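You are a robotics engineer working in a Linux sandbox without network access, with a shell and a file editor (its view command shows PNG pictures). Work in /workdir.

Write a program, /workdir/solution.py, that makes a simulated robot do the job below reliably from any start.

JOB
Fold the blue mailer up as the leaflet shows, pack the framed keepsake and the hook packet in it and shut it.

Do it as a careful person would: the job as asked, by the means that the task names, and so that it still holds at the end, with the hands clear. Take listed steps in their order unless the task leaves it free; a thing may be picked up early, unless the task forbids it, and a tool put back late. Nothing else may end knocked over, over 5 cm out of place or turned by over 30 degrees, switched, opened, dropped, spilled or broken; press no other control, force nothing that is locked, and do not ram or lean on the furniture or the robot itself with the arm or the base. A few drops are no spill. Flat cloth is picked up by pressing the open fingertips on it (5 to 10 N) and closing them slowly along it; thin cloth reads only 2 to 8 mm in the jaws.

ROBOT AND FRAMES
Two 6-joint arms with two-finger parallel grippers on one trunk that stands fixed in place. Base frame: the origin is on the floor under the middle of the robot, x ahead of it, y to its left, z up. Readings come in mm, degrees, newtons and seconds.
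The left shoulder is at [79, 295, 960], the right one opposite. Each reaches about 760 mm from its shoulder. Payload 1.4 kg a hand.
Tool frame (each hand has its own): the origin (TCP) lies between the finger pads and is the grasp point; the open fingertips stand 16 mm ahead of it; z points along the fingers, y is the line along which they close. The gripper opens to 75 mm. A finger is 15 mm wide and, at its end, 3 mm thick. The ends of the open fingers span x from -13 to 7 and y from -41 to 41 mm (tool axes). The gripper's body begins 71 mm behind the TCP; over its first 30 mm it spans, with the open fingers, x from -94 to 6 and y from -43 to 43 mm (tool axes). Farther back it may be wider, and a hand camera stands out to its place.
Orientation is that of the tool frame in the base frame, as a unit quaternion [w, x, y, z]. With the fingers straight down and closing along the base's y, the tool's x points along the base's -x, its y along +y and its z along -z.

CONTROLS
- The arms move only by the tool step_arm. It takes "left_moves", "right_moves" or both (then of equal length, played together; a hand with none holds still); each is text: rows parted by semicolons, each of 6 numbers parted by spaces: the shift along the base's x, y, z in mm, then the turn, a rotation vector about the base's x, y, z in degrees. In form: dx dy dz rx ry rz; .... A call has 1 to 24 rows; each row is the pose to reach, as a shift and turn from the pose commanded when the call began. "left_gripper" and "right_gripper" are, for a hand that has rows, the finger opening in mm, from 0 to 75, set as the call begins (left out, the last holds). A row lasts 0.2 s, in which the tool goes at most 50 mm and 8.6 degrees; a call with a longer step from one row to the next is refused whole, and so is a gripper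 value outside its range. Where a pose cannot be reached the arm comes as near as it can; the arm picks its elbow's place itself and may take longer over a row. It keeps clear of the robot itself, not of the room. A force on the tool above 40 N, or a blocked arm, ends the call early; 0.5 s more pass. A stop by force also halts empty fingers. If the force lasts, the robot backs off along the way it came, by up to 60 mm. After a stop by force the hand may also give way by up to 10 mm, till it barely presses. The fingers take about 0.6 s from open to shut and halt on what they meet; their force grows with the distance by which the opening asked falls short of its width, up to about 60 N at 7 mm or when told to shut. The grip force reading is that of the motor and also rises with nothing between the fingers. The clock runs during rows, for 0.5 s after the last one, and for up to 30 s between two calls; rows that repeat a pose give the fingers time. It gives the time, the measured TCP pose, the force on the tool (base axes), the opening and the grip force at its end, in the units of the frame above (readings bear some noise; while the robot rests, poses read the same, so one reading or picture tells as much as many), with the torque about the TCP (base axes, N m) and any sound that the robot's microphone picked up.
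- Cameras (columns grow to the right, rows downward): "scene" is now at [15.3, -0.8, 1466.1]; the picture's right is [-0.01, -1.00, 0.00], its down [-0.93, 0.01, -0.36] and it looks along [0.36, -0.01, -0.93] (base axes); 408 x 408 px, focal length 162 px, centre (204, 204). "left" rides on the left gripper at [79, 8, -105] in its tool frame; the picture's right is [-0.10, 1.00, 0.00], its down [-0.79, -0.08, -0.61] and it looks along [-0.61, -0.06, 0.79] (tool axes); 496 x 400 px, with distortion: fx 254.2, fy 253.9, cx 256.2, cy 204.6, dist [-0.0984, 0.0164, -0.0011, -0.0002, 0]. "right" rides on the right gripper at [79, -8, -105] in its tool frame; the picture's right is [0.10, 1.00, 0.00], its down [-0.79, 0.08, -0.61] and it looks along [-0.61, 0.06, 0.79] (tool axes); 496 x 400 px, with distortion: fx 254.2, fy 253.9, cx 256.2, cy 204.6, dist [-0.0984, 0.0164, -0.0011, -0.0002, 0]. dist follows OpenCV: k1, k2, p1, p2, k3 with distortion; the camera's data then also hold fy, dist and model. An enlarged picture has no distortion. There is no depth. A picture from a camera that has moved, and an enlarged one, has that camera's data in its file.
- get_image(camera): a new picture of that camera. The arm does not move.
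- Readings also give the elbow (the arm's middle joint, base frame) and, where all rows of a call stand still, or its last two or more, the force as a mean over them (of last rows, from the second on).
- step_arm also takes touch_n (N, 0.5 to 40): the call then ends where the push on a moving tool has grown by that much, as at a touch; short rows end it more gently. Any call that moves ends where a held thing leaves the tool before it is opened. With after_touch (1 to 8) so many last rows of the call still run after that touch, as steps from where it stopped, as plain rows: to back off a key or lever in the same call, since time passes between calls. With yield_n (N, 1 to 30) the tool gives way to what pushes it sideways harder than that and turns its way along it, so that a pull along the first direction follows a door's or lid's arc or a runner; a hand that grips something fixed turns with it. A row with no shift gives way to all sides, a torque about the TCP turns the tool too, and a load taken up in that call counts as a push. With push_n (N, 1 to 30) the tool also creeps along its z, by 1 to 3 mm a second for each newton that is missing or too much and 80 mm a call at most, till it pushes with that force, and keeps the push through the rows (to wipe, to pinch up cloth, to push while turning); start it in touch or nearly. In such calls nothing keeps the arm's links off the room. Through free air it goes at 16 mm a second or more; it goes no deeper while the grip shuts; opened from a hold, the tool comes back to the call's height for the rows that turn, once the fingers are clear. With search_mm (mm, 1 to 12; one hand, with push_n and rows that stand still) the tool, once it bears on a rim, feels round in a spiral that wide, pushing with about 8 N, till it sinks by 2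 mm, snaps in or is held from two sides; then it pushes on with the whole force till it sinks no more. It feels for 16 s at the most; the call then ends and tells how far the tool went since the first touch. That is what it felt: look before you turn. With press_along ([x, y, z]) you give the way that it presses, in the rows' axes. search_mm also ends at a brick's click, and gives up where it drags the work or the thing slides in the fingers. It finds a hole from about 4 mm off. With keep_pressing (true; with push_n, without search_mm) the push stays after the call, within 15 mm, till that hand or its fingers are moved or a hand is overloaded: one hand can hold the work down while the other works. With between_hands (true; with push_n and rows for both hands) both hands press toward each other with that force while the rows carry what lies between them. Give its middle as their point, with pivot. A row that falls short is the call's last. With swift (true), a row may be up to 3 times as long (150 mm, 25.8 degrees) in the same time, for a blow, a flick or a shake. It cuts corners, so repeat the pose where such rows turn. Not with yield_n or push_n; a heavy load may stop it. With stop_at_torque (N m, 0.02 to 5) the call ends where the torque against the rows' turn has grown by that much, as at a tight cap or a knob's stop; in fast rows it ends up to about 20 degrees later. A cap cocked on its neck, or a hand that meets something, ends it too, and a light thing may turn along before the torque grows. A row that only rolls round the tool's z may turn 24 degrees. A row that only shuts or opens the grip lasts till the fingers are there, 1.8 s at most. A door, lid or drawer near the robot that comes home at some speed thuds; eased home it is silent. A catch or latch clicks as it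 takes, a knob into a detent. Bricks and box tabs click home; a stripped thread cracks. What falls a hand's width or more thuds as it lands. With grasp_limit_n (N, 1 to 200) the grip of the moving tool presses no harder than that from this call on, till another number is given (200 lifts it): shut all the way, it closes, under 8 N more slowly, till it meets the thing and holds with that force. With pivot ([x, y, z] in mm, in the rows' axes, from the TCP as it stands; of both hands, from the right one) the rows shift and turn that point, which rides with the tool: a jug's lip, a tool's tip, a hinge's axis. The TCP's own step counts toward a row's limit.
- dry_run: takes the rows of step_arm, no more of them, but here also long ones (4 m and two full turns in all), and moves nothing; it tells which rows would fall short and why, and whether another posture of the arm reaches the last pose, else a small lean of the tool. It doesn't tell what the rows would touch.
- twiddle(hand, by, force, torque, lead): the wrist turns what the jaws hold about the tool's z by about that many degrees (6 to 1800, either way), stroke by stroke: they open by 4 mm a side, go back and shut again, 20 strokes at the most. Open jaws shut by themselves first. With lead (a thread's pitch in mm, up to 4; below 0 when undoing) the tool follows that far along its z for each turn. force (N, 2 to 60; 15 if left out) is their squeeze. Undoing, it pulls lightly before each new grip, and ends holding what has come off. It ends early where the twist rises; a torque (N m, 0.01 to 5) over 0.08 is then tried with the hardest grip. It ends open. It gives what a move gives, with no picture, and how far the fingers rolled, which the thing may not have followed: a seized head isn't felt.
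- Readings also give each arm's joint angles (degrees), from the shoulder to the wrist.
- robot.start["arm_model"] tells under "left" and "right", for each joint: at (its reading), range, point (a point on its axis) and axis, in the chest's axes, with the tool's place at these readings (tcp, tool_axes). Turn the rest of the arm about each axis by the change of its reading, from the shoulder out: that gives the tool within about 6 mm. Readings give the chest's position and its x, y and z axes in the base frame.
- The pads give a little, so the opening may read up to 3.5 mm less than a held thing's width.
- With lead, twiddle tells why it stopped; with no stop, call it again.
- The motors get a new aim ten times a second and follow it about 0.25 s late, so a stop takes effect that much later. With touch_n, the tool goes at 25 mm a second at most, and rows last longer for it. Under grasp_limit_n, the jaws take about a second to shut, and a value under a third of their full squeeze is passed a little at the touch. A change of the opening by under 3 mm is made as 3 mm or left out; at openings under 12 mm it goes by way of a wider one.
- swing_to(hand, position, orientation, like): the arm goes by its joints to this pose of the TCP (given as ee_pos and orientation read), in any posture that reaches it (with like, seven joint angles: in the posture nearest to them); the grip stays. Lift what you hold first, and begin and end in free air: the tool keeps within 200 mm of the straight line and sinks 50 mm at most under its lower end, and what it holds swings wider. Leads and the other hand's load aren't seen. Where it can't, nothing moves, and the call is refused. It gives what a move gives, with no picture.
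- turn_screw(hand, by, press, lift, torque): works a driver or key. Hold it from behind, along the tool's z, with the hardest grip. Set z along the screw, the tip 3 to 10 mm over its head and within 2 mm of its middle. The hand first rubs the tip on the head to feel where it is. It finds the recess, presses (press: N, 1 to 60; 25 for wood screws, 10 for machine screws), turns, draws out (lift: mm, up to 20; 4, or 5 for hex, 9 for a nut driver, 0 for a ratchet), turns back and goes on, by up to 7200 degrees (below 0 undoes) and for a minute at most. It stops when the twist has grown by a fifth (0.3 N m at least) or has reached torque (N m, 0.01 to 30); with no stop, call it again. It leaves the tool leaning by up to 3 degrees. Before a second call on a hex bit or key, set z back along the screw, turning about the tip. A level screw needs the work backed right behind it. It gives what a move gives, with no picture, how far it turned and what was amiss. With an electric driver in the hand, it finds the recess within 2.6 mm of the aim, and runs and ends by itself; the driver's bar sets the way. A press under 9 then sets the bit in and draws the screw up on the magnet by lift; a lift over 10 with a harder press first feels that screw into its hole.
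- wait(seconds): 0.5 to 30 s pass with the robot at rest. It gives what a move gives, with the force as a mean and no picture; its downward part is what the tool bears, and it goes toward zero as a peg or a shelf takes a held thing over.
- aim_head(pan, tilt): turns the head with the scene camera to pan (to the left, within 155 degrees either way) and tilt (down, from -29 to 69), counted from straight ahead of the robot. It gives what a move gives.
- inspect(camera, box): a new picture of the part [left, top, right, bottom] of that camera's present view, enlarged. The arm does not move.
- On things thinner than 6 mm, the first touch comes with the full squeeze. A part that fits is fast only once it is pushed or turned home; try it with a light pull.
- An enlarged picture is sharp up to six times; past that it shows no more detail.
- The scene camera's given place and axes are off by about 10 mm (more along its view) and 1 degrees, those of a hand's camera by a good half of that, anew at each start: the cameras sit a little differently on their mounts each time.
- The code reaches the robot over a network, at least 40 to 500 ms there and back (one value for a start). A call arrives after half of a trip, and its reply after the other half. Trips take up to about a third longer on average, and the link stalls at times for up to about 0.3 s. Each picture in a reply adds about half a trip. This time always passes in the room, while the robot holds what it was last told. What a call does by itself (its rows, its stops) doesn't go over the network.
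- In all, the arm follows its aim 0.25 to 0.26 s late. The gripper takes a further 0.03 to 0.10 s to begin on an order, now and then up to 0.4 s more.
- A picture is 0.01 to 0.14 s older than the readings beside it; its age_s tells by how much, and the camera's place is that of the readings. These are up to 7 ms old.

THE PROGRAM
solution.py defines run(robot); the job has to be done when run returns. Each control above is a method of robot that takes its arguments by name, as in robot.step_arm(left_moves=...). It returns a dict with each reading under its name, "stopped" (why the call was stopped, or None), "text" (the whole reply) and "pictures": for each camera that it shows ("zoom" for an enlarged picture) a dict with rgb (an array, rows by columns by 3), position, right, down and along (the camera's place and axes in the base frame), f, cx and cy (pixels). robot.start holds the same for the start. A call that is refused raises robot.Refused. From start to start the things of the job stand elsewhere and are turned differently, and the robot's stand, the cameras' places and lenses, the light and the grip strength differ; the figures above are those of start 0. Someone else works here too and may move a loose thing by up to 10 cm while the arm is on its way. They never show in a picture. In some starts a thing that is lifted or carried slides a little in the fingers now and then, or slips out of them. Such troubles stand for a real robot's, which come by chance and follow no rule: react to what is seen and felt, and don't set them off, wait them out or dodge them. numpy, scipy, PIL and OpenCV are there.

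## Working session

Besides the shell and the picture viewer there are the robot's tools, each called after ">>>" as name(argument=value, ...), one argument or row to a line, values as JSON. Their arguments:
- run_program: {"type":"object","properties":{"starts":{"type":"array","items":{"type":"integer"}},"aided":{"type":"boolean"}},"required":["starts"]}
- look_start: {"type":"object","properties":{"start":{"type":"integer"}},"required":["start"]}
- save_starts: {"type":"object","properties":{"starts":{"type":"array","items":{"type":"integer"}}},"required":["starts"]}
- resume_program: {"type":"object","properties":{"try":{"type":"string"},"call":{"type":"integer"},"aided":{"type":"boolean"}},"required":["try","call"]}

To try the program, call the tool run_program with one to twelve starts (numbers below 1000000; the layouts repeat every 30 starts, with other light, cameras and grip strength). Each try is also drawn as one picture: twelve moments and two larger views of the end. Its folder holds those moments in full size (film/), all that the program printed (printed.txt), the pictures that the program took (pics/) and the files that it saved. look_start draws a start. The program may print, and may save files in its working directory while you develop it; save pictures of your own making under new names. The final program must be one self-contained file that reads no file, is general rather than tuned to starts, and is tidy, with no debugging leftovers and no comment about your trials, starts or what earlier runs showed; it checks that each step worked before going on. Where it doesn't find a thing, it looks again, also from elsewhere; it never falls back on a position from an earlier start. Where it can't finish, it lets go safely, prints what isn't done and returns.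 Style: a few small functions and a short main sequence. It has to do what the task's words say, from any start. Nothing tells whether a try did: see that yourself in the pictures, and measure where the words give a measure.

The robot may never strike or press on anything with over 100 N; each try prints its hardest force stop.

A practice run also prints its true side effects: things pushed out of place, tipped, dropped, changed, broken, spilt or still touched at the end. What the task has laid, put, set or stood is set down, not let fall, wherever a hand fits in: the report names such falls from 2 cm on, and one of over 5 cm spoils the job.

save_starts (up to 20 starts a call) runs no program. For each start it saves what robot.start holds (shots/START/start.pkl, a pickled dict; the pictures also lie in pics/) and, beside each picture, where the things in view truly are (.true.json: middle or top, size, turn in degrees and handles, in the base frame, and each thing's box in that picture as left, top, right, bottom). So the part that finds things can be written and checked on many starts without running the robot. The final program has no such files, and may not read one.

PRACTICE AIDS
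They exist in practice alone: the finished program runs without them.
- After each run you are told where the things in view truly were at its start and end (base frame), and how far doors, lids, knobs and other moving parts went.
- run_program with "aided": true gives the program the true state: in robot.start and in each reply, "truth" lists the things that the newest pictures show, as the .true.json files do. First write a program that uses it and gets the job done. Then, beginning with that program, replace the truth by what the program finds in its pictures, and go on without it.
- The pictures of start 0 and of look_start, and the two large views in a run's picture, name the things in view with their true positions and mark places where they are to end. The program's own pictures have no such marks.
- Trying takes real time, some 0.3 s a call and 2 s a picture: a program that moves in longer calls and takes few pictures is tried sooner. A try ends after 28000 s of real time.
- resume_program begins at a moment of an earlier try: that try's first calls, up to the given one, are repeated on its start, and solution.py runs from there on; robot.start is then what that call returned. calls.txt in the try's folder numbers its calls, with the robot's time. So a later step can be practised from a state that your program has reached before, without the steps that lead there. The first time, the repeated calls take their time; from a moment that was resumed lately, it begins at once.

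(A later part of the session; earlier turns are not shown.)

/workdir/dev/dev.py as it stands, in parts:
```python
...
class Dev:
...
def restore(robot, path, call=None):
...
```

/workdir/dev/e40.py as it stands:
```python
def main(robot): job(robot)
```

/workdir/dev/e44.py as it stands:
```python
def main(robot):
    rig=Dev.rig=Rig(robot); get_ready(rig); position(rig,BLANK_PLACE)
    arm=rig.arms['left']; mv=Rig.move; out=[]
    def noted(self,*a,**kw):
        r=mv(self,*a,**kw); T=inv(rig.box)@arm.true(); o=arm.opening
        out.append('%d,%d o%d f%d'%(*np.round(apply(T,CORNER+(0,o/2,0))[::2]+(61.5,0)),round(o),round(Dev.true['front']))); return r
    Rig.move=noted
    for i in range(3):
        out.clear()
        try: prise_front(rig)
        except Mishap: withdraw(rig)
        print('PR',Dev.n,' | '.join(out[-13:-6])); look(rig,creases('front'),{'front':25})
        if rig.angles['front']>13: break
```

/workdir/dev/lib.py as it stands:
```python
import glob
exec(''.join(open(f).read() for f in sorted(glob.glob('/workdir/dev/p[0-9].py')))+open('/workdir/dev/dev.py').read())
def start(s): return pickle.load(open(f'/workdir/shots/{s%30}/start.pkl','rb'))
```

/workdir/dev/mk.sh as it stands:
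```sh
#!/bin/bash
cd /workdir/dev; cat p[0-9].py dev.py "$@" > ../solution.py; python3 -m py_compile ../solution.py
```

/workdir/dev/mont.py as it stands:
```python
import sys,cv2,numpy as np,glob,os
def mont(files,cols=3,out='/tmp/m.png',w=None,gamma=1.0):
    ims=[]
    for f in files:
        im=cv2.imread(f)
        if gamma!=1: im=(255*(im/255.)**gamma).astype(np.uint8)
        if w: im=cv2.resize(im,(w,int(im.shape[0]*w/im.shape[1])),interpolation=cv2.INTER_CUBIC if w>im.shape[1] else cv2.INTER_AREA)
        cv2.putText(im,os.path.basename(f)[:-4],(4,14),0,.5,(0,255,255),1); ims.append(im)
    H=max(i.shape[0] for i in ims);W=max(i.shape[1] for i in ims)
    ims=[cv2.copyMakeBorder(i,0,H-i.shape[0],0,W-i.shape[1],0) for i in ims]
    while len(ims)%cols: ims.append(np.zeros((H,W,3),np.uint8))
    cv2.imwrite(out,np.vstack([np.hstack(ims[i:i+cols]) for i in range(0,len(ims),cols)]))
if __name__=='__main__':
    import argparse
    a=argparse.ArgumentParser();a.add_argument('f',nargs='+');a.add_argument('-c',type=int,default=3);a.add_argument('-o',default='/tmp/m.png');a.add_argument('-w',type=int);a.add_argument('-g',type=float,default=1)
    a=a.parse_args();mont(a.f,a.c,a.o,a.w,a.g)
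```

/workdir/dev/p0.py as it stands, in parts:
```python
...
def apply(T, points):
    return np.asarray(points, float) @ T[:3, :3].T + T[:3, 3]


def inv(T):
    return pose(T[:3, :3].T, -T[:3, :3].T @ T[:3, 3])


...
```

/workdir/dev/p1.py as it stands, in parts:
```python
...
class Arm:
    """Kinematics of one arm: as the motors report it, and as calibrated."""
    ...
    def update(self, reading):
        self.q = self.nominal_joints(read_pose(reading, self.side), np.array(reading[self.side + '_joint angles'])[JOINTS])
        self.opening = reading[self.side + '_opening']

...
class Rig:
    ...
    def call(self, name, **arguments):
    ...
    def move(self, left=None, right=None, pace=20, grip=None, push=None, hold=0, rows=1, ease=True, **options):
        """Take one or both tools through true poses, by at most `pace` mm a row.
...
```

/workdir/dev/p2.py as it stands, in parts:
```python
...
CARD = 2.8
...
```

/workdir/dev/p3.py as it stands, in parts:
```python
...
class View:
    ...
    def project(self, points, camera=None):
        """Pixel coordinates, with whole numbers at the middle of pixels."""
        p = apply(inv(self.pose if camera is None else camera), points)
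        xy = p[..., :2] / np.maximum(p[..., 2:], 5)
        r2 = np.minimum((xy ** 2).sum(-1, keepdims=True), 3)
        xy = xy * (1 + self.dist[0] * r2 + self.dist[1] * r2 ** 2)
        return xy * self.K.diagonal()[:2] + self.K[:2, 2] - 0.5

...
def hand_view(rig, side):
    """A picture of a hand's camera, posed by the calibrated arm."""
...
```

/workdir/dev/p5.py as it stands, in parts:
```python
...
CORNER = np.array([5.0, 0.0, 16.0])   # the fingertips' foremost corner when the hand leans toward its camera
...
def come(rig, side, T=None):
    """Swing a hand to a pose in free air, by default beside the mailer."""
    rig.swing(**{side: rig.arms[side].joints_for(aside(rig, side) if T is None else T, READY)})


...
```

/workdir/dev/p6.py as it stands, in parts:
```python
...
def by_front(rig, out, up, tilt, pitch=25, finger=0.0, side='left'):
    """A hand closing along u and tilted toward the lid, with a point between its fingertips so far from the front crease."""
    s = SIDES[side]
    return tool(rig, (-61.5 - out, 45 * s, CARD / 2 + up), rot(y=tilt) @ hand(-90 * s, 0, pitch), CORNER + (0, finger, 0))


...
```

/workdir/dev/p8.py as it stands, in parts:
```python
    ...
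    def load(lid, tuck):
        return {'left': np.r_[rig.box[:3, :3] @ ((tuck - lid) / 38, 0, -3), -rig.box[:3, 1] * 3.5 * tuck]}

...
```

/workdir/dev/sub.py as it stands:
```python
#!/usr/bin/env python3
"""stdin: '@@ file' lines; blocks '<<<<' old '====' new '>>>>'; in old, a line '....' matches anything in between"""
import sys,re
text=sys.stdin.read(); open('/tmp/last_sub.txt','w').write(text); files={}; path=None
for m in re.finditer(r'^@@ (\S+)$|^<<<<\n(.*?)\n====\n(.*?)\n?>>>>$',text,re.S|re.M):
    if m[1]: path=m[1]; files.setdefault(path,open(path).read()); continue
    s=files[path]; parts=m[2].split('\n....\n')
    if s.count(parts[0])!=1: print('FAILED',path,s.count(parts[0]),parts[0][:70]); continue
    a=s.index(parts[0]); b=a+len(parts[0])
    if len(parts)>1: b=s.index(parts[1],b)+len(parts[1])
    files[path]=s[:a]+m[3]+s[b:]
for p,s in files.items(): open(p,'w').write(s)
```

```bash
cd /workdir/dev; cat > /tmp/a.py <<'EOF'
exec(open('/workdir/dev/lib.py').read())
for d,a,b in (('059_start154',78,89),('054_start196',143,152),('053_start156',80,88)):
    log=pickle.load(open('/workdir/runs/'+d+'/log.pkl','rb')); states,_=pickle.load(open('/workdir/runs/'+d+'/states.pkl','rb'))
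    print(d)
    for n,name,kw,r,arms in log:
        if a<=n<=b and 'left_opening' in r:
            st,ad,_,true,things=pickle.loads(states[n]); x=Arm.__new__(Arm); x.__dict__.update(ad['left']); T=inv(st['box'])@x.true()
            print(n,name,'t%.1f'%r['t'],'o',r['left_opening'],'g',r['left_finger_force'],'F',r['left_ft_force'],'M',r['left_moment'],'tilt %.1f'%np.degrees(np.arctan2(-T[2,1],T[0,1])),'f',true['front'])
EOF
python3 /tmp/a.py
```

```text
059_start154
78 step_arm t144.7 o 74.9 g 0.2 F [0.2, 0.7, 3.7] M [-0.05, 0.1, 0.04] tilt -1.8 f 0.0
79 wait t145.9 o 74.9 g 0.1 F [-0.4, 0.6, 3.0] M [-0.01, 0.11, 0.02] tilt -2.0 f 0.0
80 step_arm t147.7 o 74.9 g 0.1 F [-5.2, 1.1, 2.4] M [0.05, 0.02, 0.06] tilt -3.0 f 0.0
81 step_arm t149.6 o 74.9 g 0.1 F [-0.1, -1.1, 1.2] M [0.05, -0.06, 0.09] tilt -2.0 f 0.0
82 step_arm t151.4 o 74.9 g 0.1 F [-3.1, 2.2, 0.0] M [-0.03, 0.09, -0.09] tilt -2.6 f 0.0
84 step_arm t153.7 o 74.9 g 0.0 F [0.7, 0.7, 7.6] M [0.12, 0.27, -0.14] tilt -2.5 f 0.0
85 step_arm t155.8 o 74.9 g 0.0 F [0.1, -1.3, 18.1] M [-0.04, -0.01, -0.07] tilt -1.6 f 0.0
86 step_arm t158.0 o 69.4 g 10.5 F [-4.6, 0.7, 24.3] M [-0.14, -0.92, 0.23] tilt -1.0 f 0.1
87 step_arm t160.1 o 69.0 g 8.1 F [-2.8, 0.2, 26.2] M [0.06, -1.19, 0.11] tilt 11.2 f 13.9
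88 step_arm t162.4 o 38.2 g 0.1 F [-1.4, -0.5, 20.9] M [0.04, -0.36, 0.06] tilt 28.1 f 0.1
89 step_arm t164.6 o 38.2 g 0.0 F [-6.5, 1.7, 8.6] M [0.07, -0.04, 0.01] tilt 48.6 f 0.1
054_start196
143 wait t264.6 o 75.0 g 0.1 F [0.8, -0.2, 3.3] M [0.01, 0.06, -0.07] tilt -2.5 f 0.0
145 step_arm t267.0 o 74.8 g 0.1 F [-2.8, 0.2, 11.5] M [0.09, -0.27, 0.09] tilt -2.1 f 0.0
146 step_arm t269.2 o 74.8 g 0.0 F [-3.4, -0.3, 21.2] M [-0.12, -0.74, 0.04] tilt -1.7 f 0.0
147 step_arm t271.8 o 67.5 g 16.3 F [-7.1, -0.5, 28.6] M [-0.05, -1.08, 0.13] tilt -1.2 f 0.5
148 step_arm t273.9 o 64.9 g 13.4 F [-3.5, -0.5, 27.1] M [-0.01, -1.14, -0.07] tilt 11.5 f 15.1
149 step_arm t276.4 o 56.5 g 16.4 F [-2.4, -1.0, 25.5] M [0.06, -0.74, -0.06] tilt 31.9 f 35.5
150 step_arm t281.2 o 56.5 g 15.7 F [-2.8, -0.5, 26.9] M [-0.17, -0.48, -0.19] tilt 49.8 f 53.8
151 step_arm t283.5 o 56.2 g 0.1 F [2.3, -1.1, 2.6] M [-0.01, 0.03, -0.03] tilt 49.3 f 27.2
152 step_arm t285.2 o 61.8 g 0.0 F [7.0, 0.9, 3.6] M [0.08, -0.01, 0.12] tilt 49.0 f 27.2
053_start156
80 wait t161.8 o 73.9 g 0.0 F [0.8, 1.2, 3.7] M [-0.01, 0.09, -0.07] tilt -2.3 f 0.0
82 step_arm t164.5 o 73.9 g 0.0 F [-1.0, 0.4, 8.4] M [-0.03, -0.17, 0.09] tilt -2.0 f 0.0
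83 step_arm t166.8 o 73.8 g 0.1 F [-1.2, -1.4, 15.1] M [-0.09, -0.63, -0.02] tilt -1.7 f 0.0
84 step_arm t169.5 o 61.0 g 15.1 F [-4.0, 0.2, 24.8] M [-0.12, -0.89, 0.03] tilt -1.3 f 0.1
85 step_arm t171.8 o 60.6 g 12.0 F [-4.0, -1.3, 25.8] M [0.02, -1.12, -0.14] tilt 11.7 f 13.8
86 step_arm t174.7 o 23.8 g 0.2 F [-0.2, -0.9, 23.0] M [0.08, -0.23, -0.02] tilt 28.4 f 0.1
87 step_arm t177.1 o 23.2 g 0.0 F [-7.8, 0.0, 9.1] M [0.1, 0.03, -0.03] tilt 49.9 f 0.1
88 step_arm t179.0 o 39.8 g 0.0 F [7.1, -0.7, 2.6] M [0.02, 0.02, -0.11] tilt 49.6 f 0.1
```

```bash
cd /workdir/dev; cat > e46.py <<'EOF'
def main(robot):
    rig=restore(robot,'059_start154',86); arm=rig.arms['left']
    def at(tilt, opening, height=0.0):
        return by_front(rig, -10, CARD / 2 + height, tilt, finger=opening / 2)
    def pressing(force, opening=0.0):
        return {'left': np.r_[0, 0, -force, rig.box[:3, 1] * force * opening / 2]}
    def note(tag):
        T=inv(rig.box)@arm.true(); r=rig.reading
        print(tag,'o',r['left_opening'],'g',r['left_finger_force'],'tilt %.1f'%np.degrees(np.arctan2(-T[2,1],T[0,1])),'f',Dev.true['front'])
    for tilt in (-2.5,6,12,16,20,23,26,29,32):
        if tilt>0: rig.move(left=at(tilt, arm.opening), push=pressing(23, arm.opening))
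        v=hand_view(rig,'left'); c=v.project(apply(arm.true(),[CORNER-(0,arm.opening/2,0)]))[0]
        r=rig.call('inspect',camera='left',box=[int(c[0]-35),int(c[1]-35),int(c[0]+35),int(c[1]+35)])
        cv2.imwrite('z%02d.png'%max(tilt,0),r['pictures']['zoom']['rgb'][:,:,::-1]); note(tilt)
        if arm.opening<45: break
EOF
./mk.sh e46.py
```

```text
(no output)
```

>>> resume_program(
  try="059_start154",
  call=86,
  aided=true,
)

```text
start 154: the program ran to its end; ended at 166 s after 11 calls; force stops 0; side effects: mailer is still touched; picture: runs/060_start154/film.png
truly, at the start (base frame, mm): blue mailer middle [381.0, 49.0, 741.0], turned -83.0 degrees; framed keepsake middle [427.0, -342.0, 754.0], turned -140.0 degrees; blue mailer inside top [385.0, 49.0, 743.0], turned -83.0 degrees; hook packet middle [366.0, -256.0, 754.0], turned -149.0 degrees; blue mailer right inner wall middle [406.0, -151.0, 741.0], turned to 0.0 degrees (shut 90.0, open 0.0); goods board middle [401.0, -305.0, 743.0], turned -144.0 degrees; blue mailer right wall top middle [402.0, -118.0, 741.0], turned to 0.0 degrees (shut 90.0, open 0.0); blue mailer right front ear middle [307.0, -89.0, 741.0], turned to -0.0 degrees (shut 90.0, open 0.0); blue mailer right outer wall middle [398.0, -84.0, 741.0], turned to 0.0 degrees (shut 90.0, open 0.0); blue mailer left inner wall middle [356.0, 248.0, 741.0], turned to 0.0 degrees (shut 90.0, open 0.0); blue mailer left wall top middle [360.0, 215.0, 741.0], turned to 0.0 degrees (shut 90.0, open 0.0); blue mailer right back ear middle [487.0, -66.0, 741.0], turned to 0.0 degrees (shut 90.0, open 0.0); blue mailer left outer wall middle [364.0, 182.0, 741.0], turned to 0.0 degrees (shut 90.0, open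 0.0); blue mailer left front ear middle [275.0, 164.0, 741.0], turned to -0.0 degrees (shut 90.0, open 0.0); blue mailer front wall middle [290.0, 37.0, 741.0], turned to 0.0 degrees (shut 90.0, open 0.0); blue mailer left back ear middle [455.0, 186.0, 741.0], turned to 0.0 degrees (shut 90.0, open 0.0)
truly, at the end (base frame, mm): blue mailer middle [394.0, 85.0, 742.0], turned -88.0 degrees; framed keepsake middle [427.0, -342.0, 754.0], turned -140.0 degrees; blue mailer inside top [398.0, 85.0, 743.0], turned -88.0 degrees; hook packet middle [366.0, -256.0, 754.0], turned -149.0 degrees; blue mailer front wall middle [302.0, 82.0, 742.0], turned to 0.1 degrees (shut 90.0, open 0.0); blue mailer left front ear middle [299.0, 209.0, 742.0], turned to 0.0 degrees (shut 90.0, open 0.0); blue mailer left outer wall middle [389.0, 219.0, 742.0], turned to 0.0 degrees (shut 90.0, open 0.0); blue mailer left wall top middle [388.0, 253.0, 742.0], turned to 0.1 degrees (shut 90.0, open 0.0); blue mailer back wall middle [486.0, 88.0, 742.0], turned to -0.0 degrees (shut 90.0, open 0.0); blue mailer left inner wall middle [387.0, 286.0, 742.0], turned to -0.0 degrees (shut 90.0, open 0.0); blue mailer right front ear middle [307.0, -45.0, 742.0], turned to 0.0 degrees (shut 90.0, open 0.0); blue mailer right outer wall middle [398.0, -49.0, 742.0], turned to 0.0 degrees (shut 90.0, open 0.0); blue mailer right wall top middle [399.0, -82.0, 742.0], turned to 0.1 degrees (shut 90.0, open 0.0); blue mailer right back ear middle [488.0, -39.0, 742.0], turned to 0.0 degrees (shut 90.0, open 0.0); blue mailer lid middle [576.0, 91.0, 742.0], turned to -0.0 degrees (shut 90.0, open 0.0); blue mailer right inner wall middle [400.0, -116.0, 742.0], turned to -0.0 degrees (shut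 90.0, open 0.0)
truly, parts that move: blue mailer right inner wall turns from 90 (shut) to 0 (open) degrees: 0 at the start, 0 to 0 on the way, -0 at the end; blue mailer right wall top turns from 90 (shut) to 0 (open) degrees: 0 at the start, 0 to 0.1 on the way, 0.1 at the end; blue mailer right front ear turns from 90 (shut) to 0 (open) degrees: -0 at the start, -0 to -0 on the way, 0 at the end; blue mailer right outer wall turns from 90 (shut) to 0 (open) degrees: 0 at the start, 0 to 0 on the way, 0 at the end; blue mailer left inner wall turns from 90 (shut) to 0 (open) degrees: 0 at the start, 0 to 0 on the way, -0 at the end; blue mailer left wall top turns from 90 (shut) to 0 (open) degrees: 0 at the start, 0 to 0.1 on the way, 0.1 at the end; blue mailer right back ear turns from 90 (shut) to 0 (open) degrees: 0 at the start, 0 to 0 on the way, 0 at the end; blue mailer left outer wall turns from 90 (shut) to 0 (open) degrees: 0 at the start, 0 to 0 on the way, 0 at the end
```

```bash
cd /workdir/dev; cat ../runs/060_start154/out.txt; python3 mont.py ../runs/060_start154/z*.png -c 4 -w 300
```

```text
-2.5 o 69.4 g 10.5 tilt -1.0 f 0.1
6 o 69.4 g 9.1 tilt 7.5 f 10.0
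12 o 48.0 g 0.0 tilt 11.8 f 0.1
16 o 12.1 g 0.1 tilt 14.5 f 0.1
real 11 s
```

View /tmp/m.png

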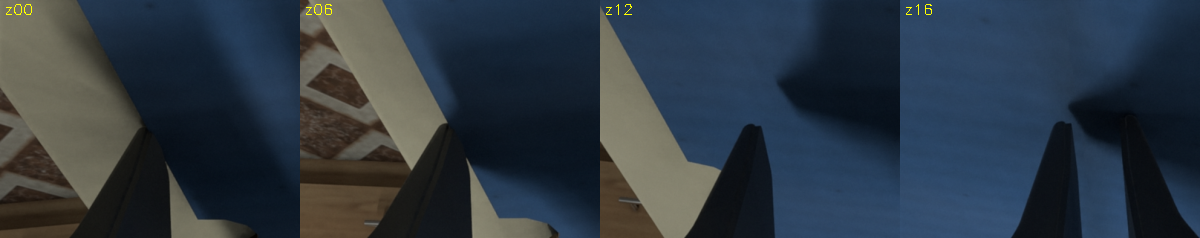

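```bash
cd /workdir/dev; ./sub.py <<'EOF'
@@ p6.py
<<<<
    rig.move(left=at(-2.5, 75), push=pressing(23, 20), rows=4)
....
    rig.move(left=at(tilt, 74, 12))
====
    rig.move(left=at(-3, 75), push=pressing(23), rows=4)
    rig.move(left=at(-3, 68), grip={'left': 0}, push=pressing(23), grasp_limit_n=18, hold=4)
    tilt = 48 if arm.opening > 45 else 0
    rig.move(left=[at(tilt / 4, arm.opening), at(tilt, 57)], push=pressing(23, 57), pace=32, hold=10)
    for opening in np.linspace(max(arm.opening, 0), 74, 4):
        rig.move(left=at(tilt, opening), grip={'left': opening}, push=pressing(6, opening), grasp_limit_n=200, rows=2)
    rig.move(left=at(tilt, 74, 12))
>>>>
<<<<
    rig.move(left=[at(-2.5, 75, 110), at(-2.5, 75, 8)], grip={'left': 75}, pace=40, grasp_limit_n=200)
====
    rig.move(left=[at(-3, 75, 110), at(-3, 75, 8)], grip={'left': 75}, pace=40, grasp_limit_n=200)
>>>>
<<<<
    rig.move(left=at(-2.5, 75, -3), pace=4)
====
    rig.move(left=at(-3, 75, -3), pace=4)
>>>>
EOF
sed -i 's/out\[-13:-6\]/out[-10:-5]/' e44.py; ./mk.sh e44.py
```

```text
(no output)
```

>>> run_program(
  starts=[204,156,160,177,181,154],
  aided=true,
)

```text
start 204: the program ran to its end; ended at 239 s after 110 calls; force stops 0; side effects: none; picture: runs/061_start204/film.png
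truly, at the start (base frame, mm): blue mailer middle [342.0, 151.0, 741.0], turned -90.0 degrees; framed keepsake middle [283.0, -235.0, 754.0], turned 120.0 degrees; blue mailer inside top [346.0, 151.0, 743.0], turned -90.0 degrees; hook packet middle [377.0, -189.0, 754.0], turned 111.0 degrees; blue mailer right inner wall middle [343.0, -50.0, 741.0], turned to 0.0 degrees (shut 90.0, open 0.0); blue mailer front wall middle [250.0, 151.0, 741.0], turned to 0.0 degrees (shut 90.0, open 0.0); goods board middle [323.0, -215.0, 743.0], turned 116.0 degrees; blue mailer right wall top middle [343.0, -17.0, 741.0], turned to 0.0 degrees (shut 90.0, open 0.0); blue mailer right outer wall middle [343.0, 17.0, 741.0], turned to 0.0 degrees (shut 90.0, open 0.0); blue mailer right front ear middle [252.0, 23.0, 741.0], turned to -0.0 degrees (shut 90.0, open 0.0); blue mailer back wall middle [434.0, 152.0, 741.0], turned to -0.0 degrees (shut 90.0, open 0.0); blue mailer left front ear middle [250.0, 278.0, 741.0], turned to -0.0 degrees (shut 90.0, open 0.0); blue mailer left outer wall middle [340.0, 285.0, 741.0], turned to 0.0 degrees (shut 90.0, open 0.0); blue mailer right back ear middle [433.0, 25.0, 741.0], turned to 0.0 degrees (shut 90.0, open 0.0); blue mailer left wall top middle [340.0, 319.0, 741.0], turned to 0.0 degrees (shut 90.0, open 0.0); blue mailer left back ear middle [431.0, 279.0, 741.0], turned to 0.0 degrees (shut 90.0, open 0.0)
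truly, at the end (base frame, mm): blue mailer middle [389.0, 173.0, 742.0], turned -92.0 degrees; framed keepsake middle [283.0, -235.0, 754.0], turned 120.0 degrees; blue mailer inside top [393.0, 173.0, 743.0], turned -92.0 degrees; hook packet middle [377.0, -189.0, 754.0], turned 111.0 degrees; blue mailer left inner wall middle [395.0, 374.0, 742.0], turned to -0.0 degrees (shut 90.0, open 0.0); blue mailer left front ear middle [306.0, 303.0, 756.0], turned to 0.0 degrees (shut 90.0, open 0.0); blue mailer left wall top middle [394.0, 341.0, 742.0], turned to 0.1 degrees (shut 90.0, open 0.0); blue mailer left outer wall middle [393.0, 307.0, 742.0], turned to 0.0 degrees (shut 90.0, open 0.0); blue mailer left back ear middle [483.0, 298.0, 742.0], turned to 0.0 degrees (shut 90.0, open 0.0); goods board middle [323.0, -215.0, 743.0], turned 116.0 degrees; blue mailer front wall middle [302.0, 175.0, 757.0], turned to 30.7 degrees (shut 90.0, open 0.0); blue mailer left lid wing middle [576.0, 282.0, 742.0], turned to 0.0 degrees (shut 90.0, open 0.0); blue mailer back wall middle [481.0, 170.0, 742.0], turned to -0.0 degrees (shut 90.0, open 0.0)
truly, parts that move: blue mailer right inner wall turns from 90 (shut) to 0 (open) degrees: 0 at the start, 0 to 0 on the way, -0 at the end; blue mailer front wall turns from 90 (shut) to 0 (open) degrees: 0 at the start, 0 to 59.6 on the way, 30.7 at the end; blue mailer right wall top turns from 90 (shut) to 0 (open) degrees: 0 at the start, 0 to 0.1 on the way, 0.1 at the end; blue mailer right outer wall turns from 90 (shut) to 0 (open) degrees: 0 at the start, 0 to 0 on the way, 0 at the end; blue mailer right front ear turns from 90 (shut) to 0 (open) degrees: -0 at the start, -0 to -0 on the way, 0 at the end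; blue mailer back wall turns from 90 (shut) to 0 (open) degrees: -0 at the start, -0 to -0 on the way, -0 at the end; blue mailer left front ear turns from 90 (shut) to 0 (open) degrees: -0 at the start, -0 to -0 on the way, 0 at the end; blue mailer left outer wall turns from 90 (shut) to 0 (open) degrees: 0 at the start, 0 to 0 on the way, 0 at the end

start 156: the program ran to its end; ended at 239 s after 109 calls; force stops 0; side effects: none; picture: runs/061_start156/film.png
truly, at the start (base frame, mm): blue mailer middle [372.0, 51.0, 741.0], turned -91.0 degrees; framed keepsake middle [372.0, -333.0, 754.0], turned 138.0 degrees; blue mailer inside top [376.0, 51.0, 743.0], turned -91.0 degrees; hook packet middle [447.0, -260.0, 754.0], turned 129.0 degrees; blue mailer front wall middle [280.0, 52.0, 741.0], turned to 0.0 degrees (shut 90.0, open 0.0); blue mailer right front ear middle [280.0, -75.0, 741.0], turned to -0.0 degrees (shut 90.0, open 0.0); blue mailer left front ear middle [283.0, 179.0, 741.0], turned to -0.0 degrees (shut 90.0, open 0.0); blue mailer right outer wall middle [370.0, -83.0, 741.0], turned to 0.0 degrees (shut 90.0, open 0.0); blue mailer right inner wall middle [369.0, -150.0, 741.0], turned to 0.0 degrees (shut 90.0, open 0.0); goods board middle [404.0, -302.0, 743.0], turned 134.0 degrees; blue mailer right wall top middle [370.0, -117.0, 741.0], turned to 0.0 degrees (shut 90.0, open 0.0); blue mailer left outer wall middle [373.0, 185.0, 741.0], turned to 0.0 degrees (shut 90.0, open 0.0); blue mailer back wall middle [464.0, 50.0, 741.0], turned to -0.0 degrees (shut 90.0, open 0.0); blue mailer left wall top middle [374.0, 219.0, 741.0], turned to 0.0 degrees (shut 90.0, open 0.0); blue mailer right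 back ear middle [461.0, -78.0, 741.0], turned to 0.0 degrees (shut 90.0, open 0.0); blue mailer left back ear middle [464.0, 177.0, 741.0], turned to 0.0 degrees (shut 90.0, open 0.0)
truly, at the end (base frame, mm): blue mailer middle [402.0, 87.0, 742.0], turned -91.0 degrees; framed keepsake middle [372.0, -333.0, 754.0], turned 138.0 degrees; blue mailer inside top [406.0, 87.0, 743.0], turned -91.0 degrees; hook packet middle [447.0, -260.0, 754.0], turned 129.0 degrees; goods board middle [404.0, -302.0, 743.0], turned 134.0 degrees; blue mailer left inner wall middle [407.0, 288.0, 742.0], turned to -0.0 degrees (shut 90.0, open 0.0); blue mailer left front ear middle [318.0, 216.0, 757.0], turned to -0.0 degrees (shut 90.0, open 0.0); blue mailer left wall top middle [406.0, 255.0, 742.0], turned to 0.1 degrees (shut 90.0, open 0.0); blue mailer left outer wall middle [405.0, 221.0, 742.0], turned to 0.0 degrees (shut 90.0, open 0.0); blue mailer left back ear middle [496.0, 212.0, 742.0], turned to 0.0 degrees (shut 90.0, open 0.0); blue mailer front wall middle [314.0, 89.0, 757.0], turned to 30.9 degrees (shut 90.0, open 0.0)
truly, parts that move: blue mailer front wall turns from 90 (shut) to 0 (open) degrees: 0 at the start, 0 to 59.6 on the way, 30.9 at the end; blue mailer right front ear turns from 90 (shut) to 0 (open) degrees: -0 at the start, -0 to -0 on the way, 0 at the end; blue mailer left front ear turns from 90 (shut) to 0 (open) degrees: -0 at the start, -0 to -0 on the way, -0 at the end; blue mailer right outer wall turns from 90 (shut) to 0 (open) degrees: 0 at the start, 0 to 0.1 on the way, 0 at the end; blue mailer right inner wall turns from 90 (shut) to 0 (open) degrees: 0 at the start, 0 to 0 on the way, -0 at the end; blue mailer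 right wall top turns from 90 (shut) to 0 (open) degrees: 0 at the start, 0 to 0.1 on the way, 0.1 at the end; blue mailer left outer wall turns from 90 (shut) to 0 (open) degrees: 0 at the start, 0 to 0.1 on the way, 0 at the end; blue mailer back wall turns from 90 (shut) to 0 (open) degrees: -0 at the start, -0 to 1.6 on the way, -0 at the end

start 160: the program ran to its end; ended at 247 s after 111 calls; force stops 1, the hardest at 40 N; side effects: none; picture: runs/061_start160/film.png
truly, at the start (base frame, mm): blue mailer middle [389.0, 60.0, 741.0], turned -93.0 degrees; framed keepsake middle [585.0, -194.0, 754.0], turned -82.0 degrees; blue mailer inside top [393.0, 60.0, 743.0], turned -93.0 degrees; hook packet middle [480.0, -201.0, 754.0], turned -91.0 degrees; blue mailer front wall middle [298.0, 66.0, 741.0], turned to 0.0 degrees (shut 90.0, open 0.0); blue mailer left front ear middle [306.0, 193.0, 741.0], turned to -0.0 degrees (shut 90.0, open 0.0); blue mailer left outer wall middle [397.0, 194.0, 741.0], turned to 0.0 degrees (shut 90.0, open 0.0); blue mailer left wall top middle [399.0, 228.0, 741.0], turned to 0.0 degrees (shut 90.0, open 0.0); blue mailer right front ear middle [291.0, -62.0, 741.0], turned to -0.0 degrees (shut 90.0, open 0.0); blue mailer back wall middle [481.0, 55.0, 741.0], turned to -0.0 degrees (shut 90.0, open 0.0); blue mailer left inner wall middle [401.0, 261.0, 741.0], turned to 0.0 degrees (shut 90.0, open 0.0); blue mailer right outer wall middle [381.0, -74.0, 741.0], turned to 0.0 degrees (shut 90.0, open 0.0); blue mailer left back ear middle [487.0, 182.0, 741.0], turned to 0.0 degrees (shut 90.0, open 0.0); blue mailer right wall top middle [379.0, -107.0, 741.0], turned to 0.0 degrees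 (shut 90.0, open 0.0); blue mailer right back ear middle [472.0, -72.0, 741.0], turned to 0.0 degrees (shut 90.0, open 0.0); blue mailer right inner wall middle [377.0, -141.0, 741.0], turned to 0.0 degrees (shut 90.0, open 0.0)
truly, at the end (base frame, mm): blue mailer middle [397.0, 101.0, 742.0], turned -93.0 degrees; framed keepsake middle [586.0, -194.0, 754.0], turned -83.0 degrees; blue mailer inside top [401.0, 101.0, 743.0], turned -93.0 degrees; hook packet middle [481.0, -200.0, 754.0], turned -92.0 degrees; blue mailer left inner wall middle [408.0, 302.0, 742.0], turned to 0.0 degrees (shut 90.0, open 0.0); blue mailer left front ear middle [316.0, 233.0, 753.0], turned to 0.0 degrees (shut 90.0, open 0.0); blue mailer left wall top middle [406.0, 269.0, 742.0], turned to 0.2 degrees (shut 90.0, open 0.0); blue mailer left outer wall middle [404.0, 235.0, 742.0], turned to 0.0 degrees (shut 90.0, open 0.0); blue mailer left back ear middle [494.0, 223.0, 742.0], turned to 0.0 degrees (shut 90.0, open 0.0); blue mailer front wall middle [307.0, 106.0, 753.0], turned to 23.2 degrees (shut 90.0, open 0.0); goods board middle [541.0, -197.0, 743.0], turned -87.0 degrees
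truly, parts that move: blue mailer front wall turns from 90 (shut) to 0 (open) degrees: 0 at the start, 0 to 48.1 on the way, 23.2 at the end; blue mailer left front ear turns from 90 (shut) to 0 (open) degrees: -0 at the start, -0 to -0 on the way, 0 at the end; blue mailer left outer wall turns from 90 (shut) to 0 (open) degrees: 0 at the start, 0 to 0.1 on the way, 0 at the end; blue mailer left wall top turns from 90 (shut) to 0 (open) degrees: 0 at the start, 0 to 0.2 on the way, 0.2 at the end; blue mailer right front ear turns from 90 (shut) to 0 (open) degrees: -0 at the start, -0 to -0 on the way, 0 at the end; blue mailer back wall turns from 90 (shut) to 0 (open) degrees: -0 at the start, -0 to -0 on the way, -0 at the end; blue mailer left inner wall turns from 90 (shut) to 0 (open) degrees: 0 at the start, 0 to 0 on the way, 0 at the end; blue mailer right outer wall turns from 90 (shut) to 0 (open) degrees: 0 at the start, 0 to 0 on the way, -0 at the end

start 177: the program ran to its end; ended at 177 s after 92 calls; force stops 0; side effects: none; picture: runs/061_start177/film.png
truly, at the start (base frame, mm): blue mailer middle [363.0, 114.0, 741.0], turned -93.0 degrees; framed keepsake middle [374.0, -257.0, 754.0], turned -57.0 degrees; blue mailer inside top [367.0, 113.0, 743.0], turned -93.0 degrees; hook packet middle [282.0, -308.0, 754.0], turned -66.0 degrees; blue mailer left inner wall middle [373.0, 314.0, 741.0], turned to 0.0 degrees (shut 90.0, open 0.0); blue mailer left wall top middle [372.0, 281.0, 741.0], turned to 0.0 degrees (shut 90.0, open 0.0); blue mailer right inner wall middle [353.0, -87.0, 741.0], turned to 0.0 degrees (shut 90.0, open 0.0); goods board middle [335.0, -279.0, 743.0], turned -61.0 degrees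; blue mailer right wall top middle [355.0, -54.0, 741.0], turned to 0.0 degrees (shut 90.0, open 0.0); blue mailer left outer wall middle [370.0, 247.0, 741.0], turned to 0.0 degrees (shut 90.0, open 0.0); blue mailer right front ear middle [266.0, -9.0, 741.0], turned to -0.0 degrees (shut 90.0, open 0.0); blue mailer right outer wall middle [357.0, -20.0, 741.0], turned to 0.0 degrees (shut 90.0, open 0.0); blue mailer left front ear middle [279.0, 245.0, 741.0], turned to -0.0 degrees (shut 90.0, open 0.0); blue mailer left back ear middle [460.0, 236.0, 741.0], turned to 0.0 degrees (shut 90.0, open 0.0); blue mailer right back ear middle [447.0, -18.0, 741.0], turned to 0.0 degrees (shut 90.0, open 0.0); blue mailer left lid wing middle [552.0, 219.0, 741.0], turned to 0.0 degrees (shut 90.0, open 0.0)
truly, at the end (base frame, mm): blue mailer middle [400.0, 121.0, 742.0], turned -93.0 degrees; framed keepsake middle [374.0, -257.0, 754.0], turned -57.0 degrees; blue mailer inside top [404.0, 121.0, 743.0], turned -93.0 degrees; hook packet middle [282.0, -308.0, 754.0], turned -66.0 degrees; blue mailer left inner wall middle [411.0, 322.0, 742.0], turned to -0.0 degrees (shut 90.0, open 0.0); goods board middle [335.0, -279.0, 743.0], turned -61.0 degrees; blue mailer left front ear middle [319.0, 253.0, 754.0], turned to 0.0 degrees (shut 90.0, open 0.0); blue mailer left wall top middle [409.0, 289.0, 742.0], turned to 0.1 degrees (shut 90.0, open 0.0); blue mailer left outer wall middle [407.0, 255.0, 742.0], turned to 0.1 degrees (shut 90.0, open 0.0); blue mailer left back ear middle [497.0, 243.0, 742.0], turned to 0.0 degrees (shut 90.0, open 0.0); blue mailer front wall middle [311.0, 126.0, 755.0], turned to 26.0 degrees (shut 90.0, open 0.0)
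truly, parts that move: blue mailer left inner wall turns from 90 (shut) to 0 (open) degrees: 0 at the start, 0 to 0 on the way, -0 at the end; blue mailer left wall top turns from 90 (shut) to 0 (open) degrees: 0 at the start, 0 to 0.1 on the way, 0.1 at the end; blue mailer right inner wall turns from 90 (shut) to 0 (open) degrees: 0 at the start, 0 to 0 on the way, 0 at the end; blue mailer right wall top turns from 90 (shut) to 0 (open) degrees: 0 at the start, 0 to 0.1 on the way, 0.1 at the end; blue mailer left outer wall turns from 90 (shut) to 0 (open) degrees: 0 at the start, 0 to 0.1 on the way, 0.1 at the end; blue mailer right front ear turns from 90 (shut) to 0 (open) degrees: -0 at the start, -0 to -0 on the way, 0 at the end; blue mailer right outer wall turns from 90 (shut) to 0 (open) degrees: 0 at the start, 0 to 0.1 on the way, 0.1 at the end; blue mailer left front ear turns from 90 (shut) to 0 (open) degrees: -0 at the start, -0 to -0 on the way, 0 at the end

start 181: the program ran to its end; ended at 203 s after 103 calls; force stops 0; side effects: none; picture: runs/061_start181/film.png
truly, at the start (base frame, mm): blue mailer middle [388.0, 97.0, 741.0], turned -56.0 degrees; framed keepsake middle [455.0, -242.0, 754.0], turned 16.0 degrees; blue mailer inside top [391.0, 99.0, 743.0], turned -56.0 degrees; hook packet middle [477.0, -344.0, 754.0], turned 7.0 degrees; blue mailer front wall middle [311.0, 46.0, 741.0], turned to 0.0 degrees (shut 90.0, open 0.0); blue mailer left front ear middle [242.0, 153.0, 741.0], turned to -0.0 degrees (shut 90.0, open 0.0); blue mailer left outer wall middle [314.0, 209.0, 741.0], turned to 0.0 degrees (shut 90.0, open 0.0); blue mailer left wall top middle [295.0, 237.0, 741.0], turned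 to 0.0 degrees (shut 90.0, open 0.0); blue mailer right front ear middle [383.0, -59.0, 741.0], turned to -0.0 degrees (shut 90.0, open 0.0); blue mailer left inner wall middle [276.0, 265.0, 741.0], turned to 0.0 degrees (shut 90.0, open 0.0); blue mailer back wall middle [465.0, 148.0, 741.0], turned to -0.0 degrees (shut 90.0, open 0.0); blue mailer left back ear middle [393.0, 253.0, 741.0], turned to 0.0 degrees (shut 90.0, open 0.0); blue mailer right outer wall middle [462.0, -14.0, 741.0], turned to 0.0 degrees (shut 90.0, open 0.0); blue mailer right wall top middle [481.0, -43.0, 741.0], turned to 0.0 degrees (shut 90.0, open 0.0); blue mailer right back ear middle [534.0, 41.0, 741.0], turned to 0.0 degrees (shut 90.0, open 0.0); blue mailer right inner wall middle [499.0, -70.0, 741.0], turned to 0.0 degrees (shut 90.0, open 0.0)
truly, at the end (base frame, mm): blue mailer middle [397.0, 99.0, 742.0], turned -87.0 degrees; framed keepsake middle [455.0, -242.0, 754.0], turned 16.0 degrees; blue mailer inside top [401.0, 100.0, 743.0], turned -87.0 degrees; hook packet middle [477.0, -344.0, 754.0], turned 7.0 degrees; blue mailer left inner wall middle [385.0, 300.0, 742.0], turned to 0.0 degrees (shut 90.0, open 0.0); blue mailer left wall top middle [387.0, 267.0, 742.0], turned to 0.2 degrees (shut 90.0, open 0.0); blue mailer left front ear middle [302.0, 221.0, 754.0], turned to 0.0 degrees (shut 90.0, open 0.0); blue mailer left outer wall middle [389.0, 233.0, 742.0], turned to 0.1 degrees (shut 90.0, open 0.0); goods board middle [464.0, -286.0, 743.0], turned 12.0 degrees; blue mailer left back ear middle [480.0, 232.0, 742.0], turned to 0.0 degrees (shut 90.0, open 0.0); blue mailer front wall middle [308.0, 94.0, 755.0], turned to 26.1 degrees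 (shut 90.0, open 0.0); blue mailer left lid wing middle [573.0, 224.0, 742.0], turned to 0.0 degrees (shut 90.0, open 0.0)
truly, parts that move: blue mailer front wall turns from 90 (shut) to 0 (open) degrees: 0 at the start, 0 to 52.5 on the way, 26.1 at the end; blue mailer left front ear turns from 90 (shut) to 0 (open) degrees: -0 at the start, -0 to -0 on the way, 0 at the end; blue mailer left outer wall turns from 90 (shut) to 0 (open) degrees: 0 at the start, 0 to 0.1 on the way, 0.1 at the end; blue mailer left wall top turns from 90 (shut) to 0 (open) degrees: 0 at the start, 0 to 0.2 on the way, 0.2 at the end; blue mailer right front ear turns from 90 (shut) to 0 (open) degrees: -0 at the start, -0 to -0 on the way, 0 at the end; blue mailer left inner wall turns from 90 (shut) to 0 (open) degrees: 0 at the start, 0 to 0 on the way, 0 at the end; blue mailer back wall turns from 90 (shut) to 0 (open) degrees: -0 at the start, -0 to -0 on the way, -0 at the end; blue mailer left back ear turns from 90 (shut) to 0 (open) degrees: 0 at the start, 0 to 0 on the way, 0 at the end

start 154: the program ran to its end; ended at 176 s after 92 calls; force stops 0; side effects: none; picture: runs/061_start154/film.png
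truly, at the start (base frame, mm): blue mailer middle [381.0, 49.0, 741.0], turned -83.0 degrees; framed keepsake middle [427.0, -342.0, 754.0], turned -140.0 degrees; blue mailer inside top [385.0, 49.0, 743.0], turned -83.0 degrees; hook packet middle [366.0, -256.0, 754.0], turned -149.0 degrees; blue mailer right inner wall middle [406.0, -151.0, 741.0], turned to 0.0 degrees (shut 90.0, open 0.0); goods board middle [401.0, -305.0, 743.0], turned -144.0 degrees; blue mailer right wall top middle [402.0, -118.0, 741.0], turned to 0.0 degrees (shut 90.0, open 0.0); blue mailer right front ear middle [307.0, -89.0, 741.0], turned to -0.0 degrees (shut 90.0, open 0.0); blue mailer right outer wall middle [398.0, -84.0, 741.0], turned to 0.0 degrees (shut 90.0, open 0.0); blue mailer left inner wall middle [356.0, 248.0, 741.0], turned to 0.0 degrees (shut 90.0, open 0.0); blue mailer left wall top middle [360.0, 215.0, 741.0], turned to 0.0 degrees (shut 90.0, open 0.0); blue mailer right back ear middle [487.0, -66.0, 741.0], turned to 0.0 degrees (shut 90.0, open 0.0); blue mailer left outer wall middle [364.0, 182.0, 741.0], turned to 0.0 degrees (shut 90.0, open 0.0); blue mailer left front ear middle [275.0, 164.0, 741.0], turned to -0.0 degrees (shut 90.0, open 0.0); blue mailer front wall middle [290.0, 37.0, 741.0], turned to 0.0 degrees (shut 90.0, open 0.0); blue mailer left back ear middle [455.0, 186.0, 741.0], turned to 0.0 degrees (shut 90.0, open 0.0)
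truly, at the end (base frame, mm): blue mailer middle [402.0, 87.0, 742.0], turned -89.0 degrees; framed keepsake middle [427.0, -342.0, 754.0], turned -140.0 degrees; blue mailer inside top [406.0, 87.0, 743.0], turned -89.0 degrees; hook packet middle [366.0, -256.0, 754.0], turned -149.0 degrees; goods board middle [401.0, -305.0, 743.0], turned -144.0 degrees; blue mailer left inner wall middle [398.0, 288.0, 742.0], turned to -0.0 degrees (shut 90.0, open 0.0); blue mailer left wall top middle [398.0, 255.0, 742.0], turned to 0.1 degrees (shut 90.0, open 0.0); blue mailer left front ear middle [310.0, 213.0, 750.0], turned to 0.0 degrees (shut 90.0, open 0.0); blue mailer left outer wall middle [399.0, 221.0, 742.0], turned to 0.1 degrees (shut 90.0, open 0.0); blue mailer left back ear middle [490.0, 216.0, 742.0], turned to 0.0 degrees (shut 90.0, open 0.0); blue mailer right inner wall middle [406.0, -114.0, 742.0], turned to -0.0 degrees (shut 90.0, open 0.0); blue mailer front wall middle [311.0, 85.0, 750.0], turned to 16.3 degrees (shut 90.0, open 0.0)
truly, parts that move: blue mailer right inner wall turns from 90 (shut) to 0 (open) degrees: 0 at the start, 0 to 0 on the way, -0 at the end; blue mailer right wall top turns from 90 (shut) to 0 (open) degrees: 0 at the start, 0 to 0.1 on the way, 0.1 at the end; blue mailer right front ear turns from 90 (shut) to 0 (open) degrees: -0 at the start, -0 to -0 on the way, 0 at the end; blue mailer right outer wall turns from 90 (shut) to 0 (open) degrees: 0 at the start, 0 to 0 on the way, 0 at the end; blue mailer left inner wall turns from 90 (shut) to 0 (open) degrees: 0 at the start, 0 to 0 on the way, -0 at the end; blue mailer left wall top turns from 90 (shut) to 0 (open) degrees: 0 at the start, 0 to 0.1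 on the way, 0.1 at the end; blue mailer right back ear turns from 90 (shut) to 0 (open) degrees: 0 at the start, 0 to 0 on the way, 0 at the end; blue mailer left outer wall turns from 90 (shut) to 0 (open) degrees: 0 at the start, 0 to 0.1 on the way, 0.1 at the end
```

```bash
cd /workdir/runs; grep -E "^PR|STOP" 061*/out.txt | sed 's/061_start//; s/.out.txt:PR//' | cut -c1-200
```

```text
154 90 11,4 o75 f0 | 7,2 o74 f0 | 1,-3 o68 f0 | 0,0 o0 f16 | 0,2 o0 f16
156 91 10,2 o75 f0 | 8,0 o75 f0 | 2,-3 o63 f0 | 4,-2 o0 f7 | 3,2 o0 f7
156 107 10,2 o74 f7 | 7,0 o74 f7 | 1,-3 o63 f7 | 2,-1 o56 f59 | 1,5 o55 f60
160/out.txt:   STOP 83 stopped in row 3 (left hand): the force on the tool passed its limit at 40 N (the readings are from after the stop); the commanded pose is now the measured one
160 92 10,5 o75 f0 | 6,3 o75 f0 | 5,4 o68 f0 | 6,2 o69 f0 | 5,5 o71 f0
160 109 7,4 o73 f0 | 6,3 o73 f0 | 1,-1 o66 f0 | 2,2 o57 f48 | 2,5 o57 f23
177 90 12,3 o75 f0 | 8,1 o75 f0 | 5,-1 o69 f1 | 3,1 o56 f52 | 2,7 o55 f52
181 101 10,5 o75 f0 | 6,2 o75 f0 | 1,-2 o67 f0 | 2,2 o57 f52 | 1,7 o55 f52
204 91 9,2 o75 f0 | 6,0 o75 f0 | 4,-1 o66 f0 | 6,-2 o0 f6 | 8,2 o0 f6
204 108 9,1 o74 f6 | 5,-1 o74 f6 | 2,-1 o64 f7 | 3,-1 o56 f60 | 2,6 o54 f55
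```

```bash
cd /workdir/dev; ./sub.py <<'EOF'
@@ p6.py
<<<<
        return by_front(rig, -10, CARD / 2 + height, tilt, finger=opening / 2)
====
        return by_front(rig, -10, CARD / 2 + felt + height, tilt, finger=opening / 2)
>>>>
<<<<
    arm = rig.arms['left']
    come(rig, 'left')
    rig.move(left=[at(-3, 75, 110)
====
    arm, felt = rig.arms['left'], 0.0
    come(rig, 'left')
    rig.move(left=[at(-3, 75, 110)
>>>>
<<<<
    rig.move(left=at(-3, 75), push=pressing(23), rows=4)
....
    for opening in np.linspace(max(arm.opening, 0), 74, 4):
====
    felt = np.clip((arm.true() - at(-3, 75))[2, 3], 0, 3)
    rig.move(left=at(-3, 75), push=pressing(23), rows=4)
    rig.move(left=at(-3, 68), grip={'left': 0}, push=pressing(23), grasp_limit_n=18, hold=4)
    for tilt in (36, 48):
        rig.move(left=at(tilt, 57), push=pressing(23, 57), pace=32, ease=tilt == 48, hold=10 * (tilt == 48))
        if arm.opening < 50:
            break
    for opening in np.linspace(max(arm.opening, 0), 74, 4):
>>>>
EOF
sed -n 10,38p p6.py; ./mk.sh e40.py
```

```text
def prise_front(rig):
    """Lever the flat front wall up by its edge with one finger, while the other presses on the floor."""
    def at(tilt, opening, height=0.0):
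        return by_front(rig, -10, CARD / 2 + felt + height, tilt, finger=opening / 2)

    def pressing(force, opening=0.0):
        return {'left': np.r_[0, 0, -force, rig.box[:3, 1] * force * opening / 2]}

    arm, felt = rig.arms['left'], 0.0
    come(rig, 'left')
    rig.move(left=[at(-3, 75, 110), at(-3, 75, 8)], grip={'left': 75}, pace=40, grasp_limit_n=200)
    rig.settle('left', within=2)
    confirm(rig)
    rig.move(left=at(-3, 75, -3), pace=4)
    felt = np.clip((arm.true() - at(-3, 75))[2, 3], 0, 3)
    rig.move(left=at(-3, 75), push=pressing(23), rows=4)
    rig.move(left=at(-3, 68), grip={'left': 0}, push=pressing(23), grasp_limit_n=18, hold=4)
    for tilt in (36, 48):
        rig.move(left=at(tilt, 57), push=pressing(23, 57), pace=32, ease=tilt == 48, hold=10 * (tilt == 48))
        if arm.opening < 50:
            break
    for opening in np.linspace(max(arm.opening, 0), 74, 4):
        rig.move(left=at(tilt, opening), grip={'left': opening}, push=pressing(6, opening), grasp_limit_n=200, rows=2)
    rig.move(left=at(tilt, 74, 12))
    rig.move(left=[by_front(rig, 62, 50, 0, finger=-35), by_front(rig, 62, 120, 0, finger=-35)])


def raise_front(rig):
```

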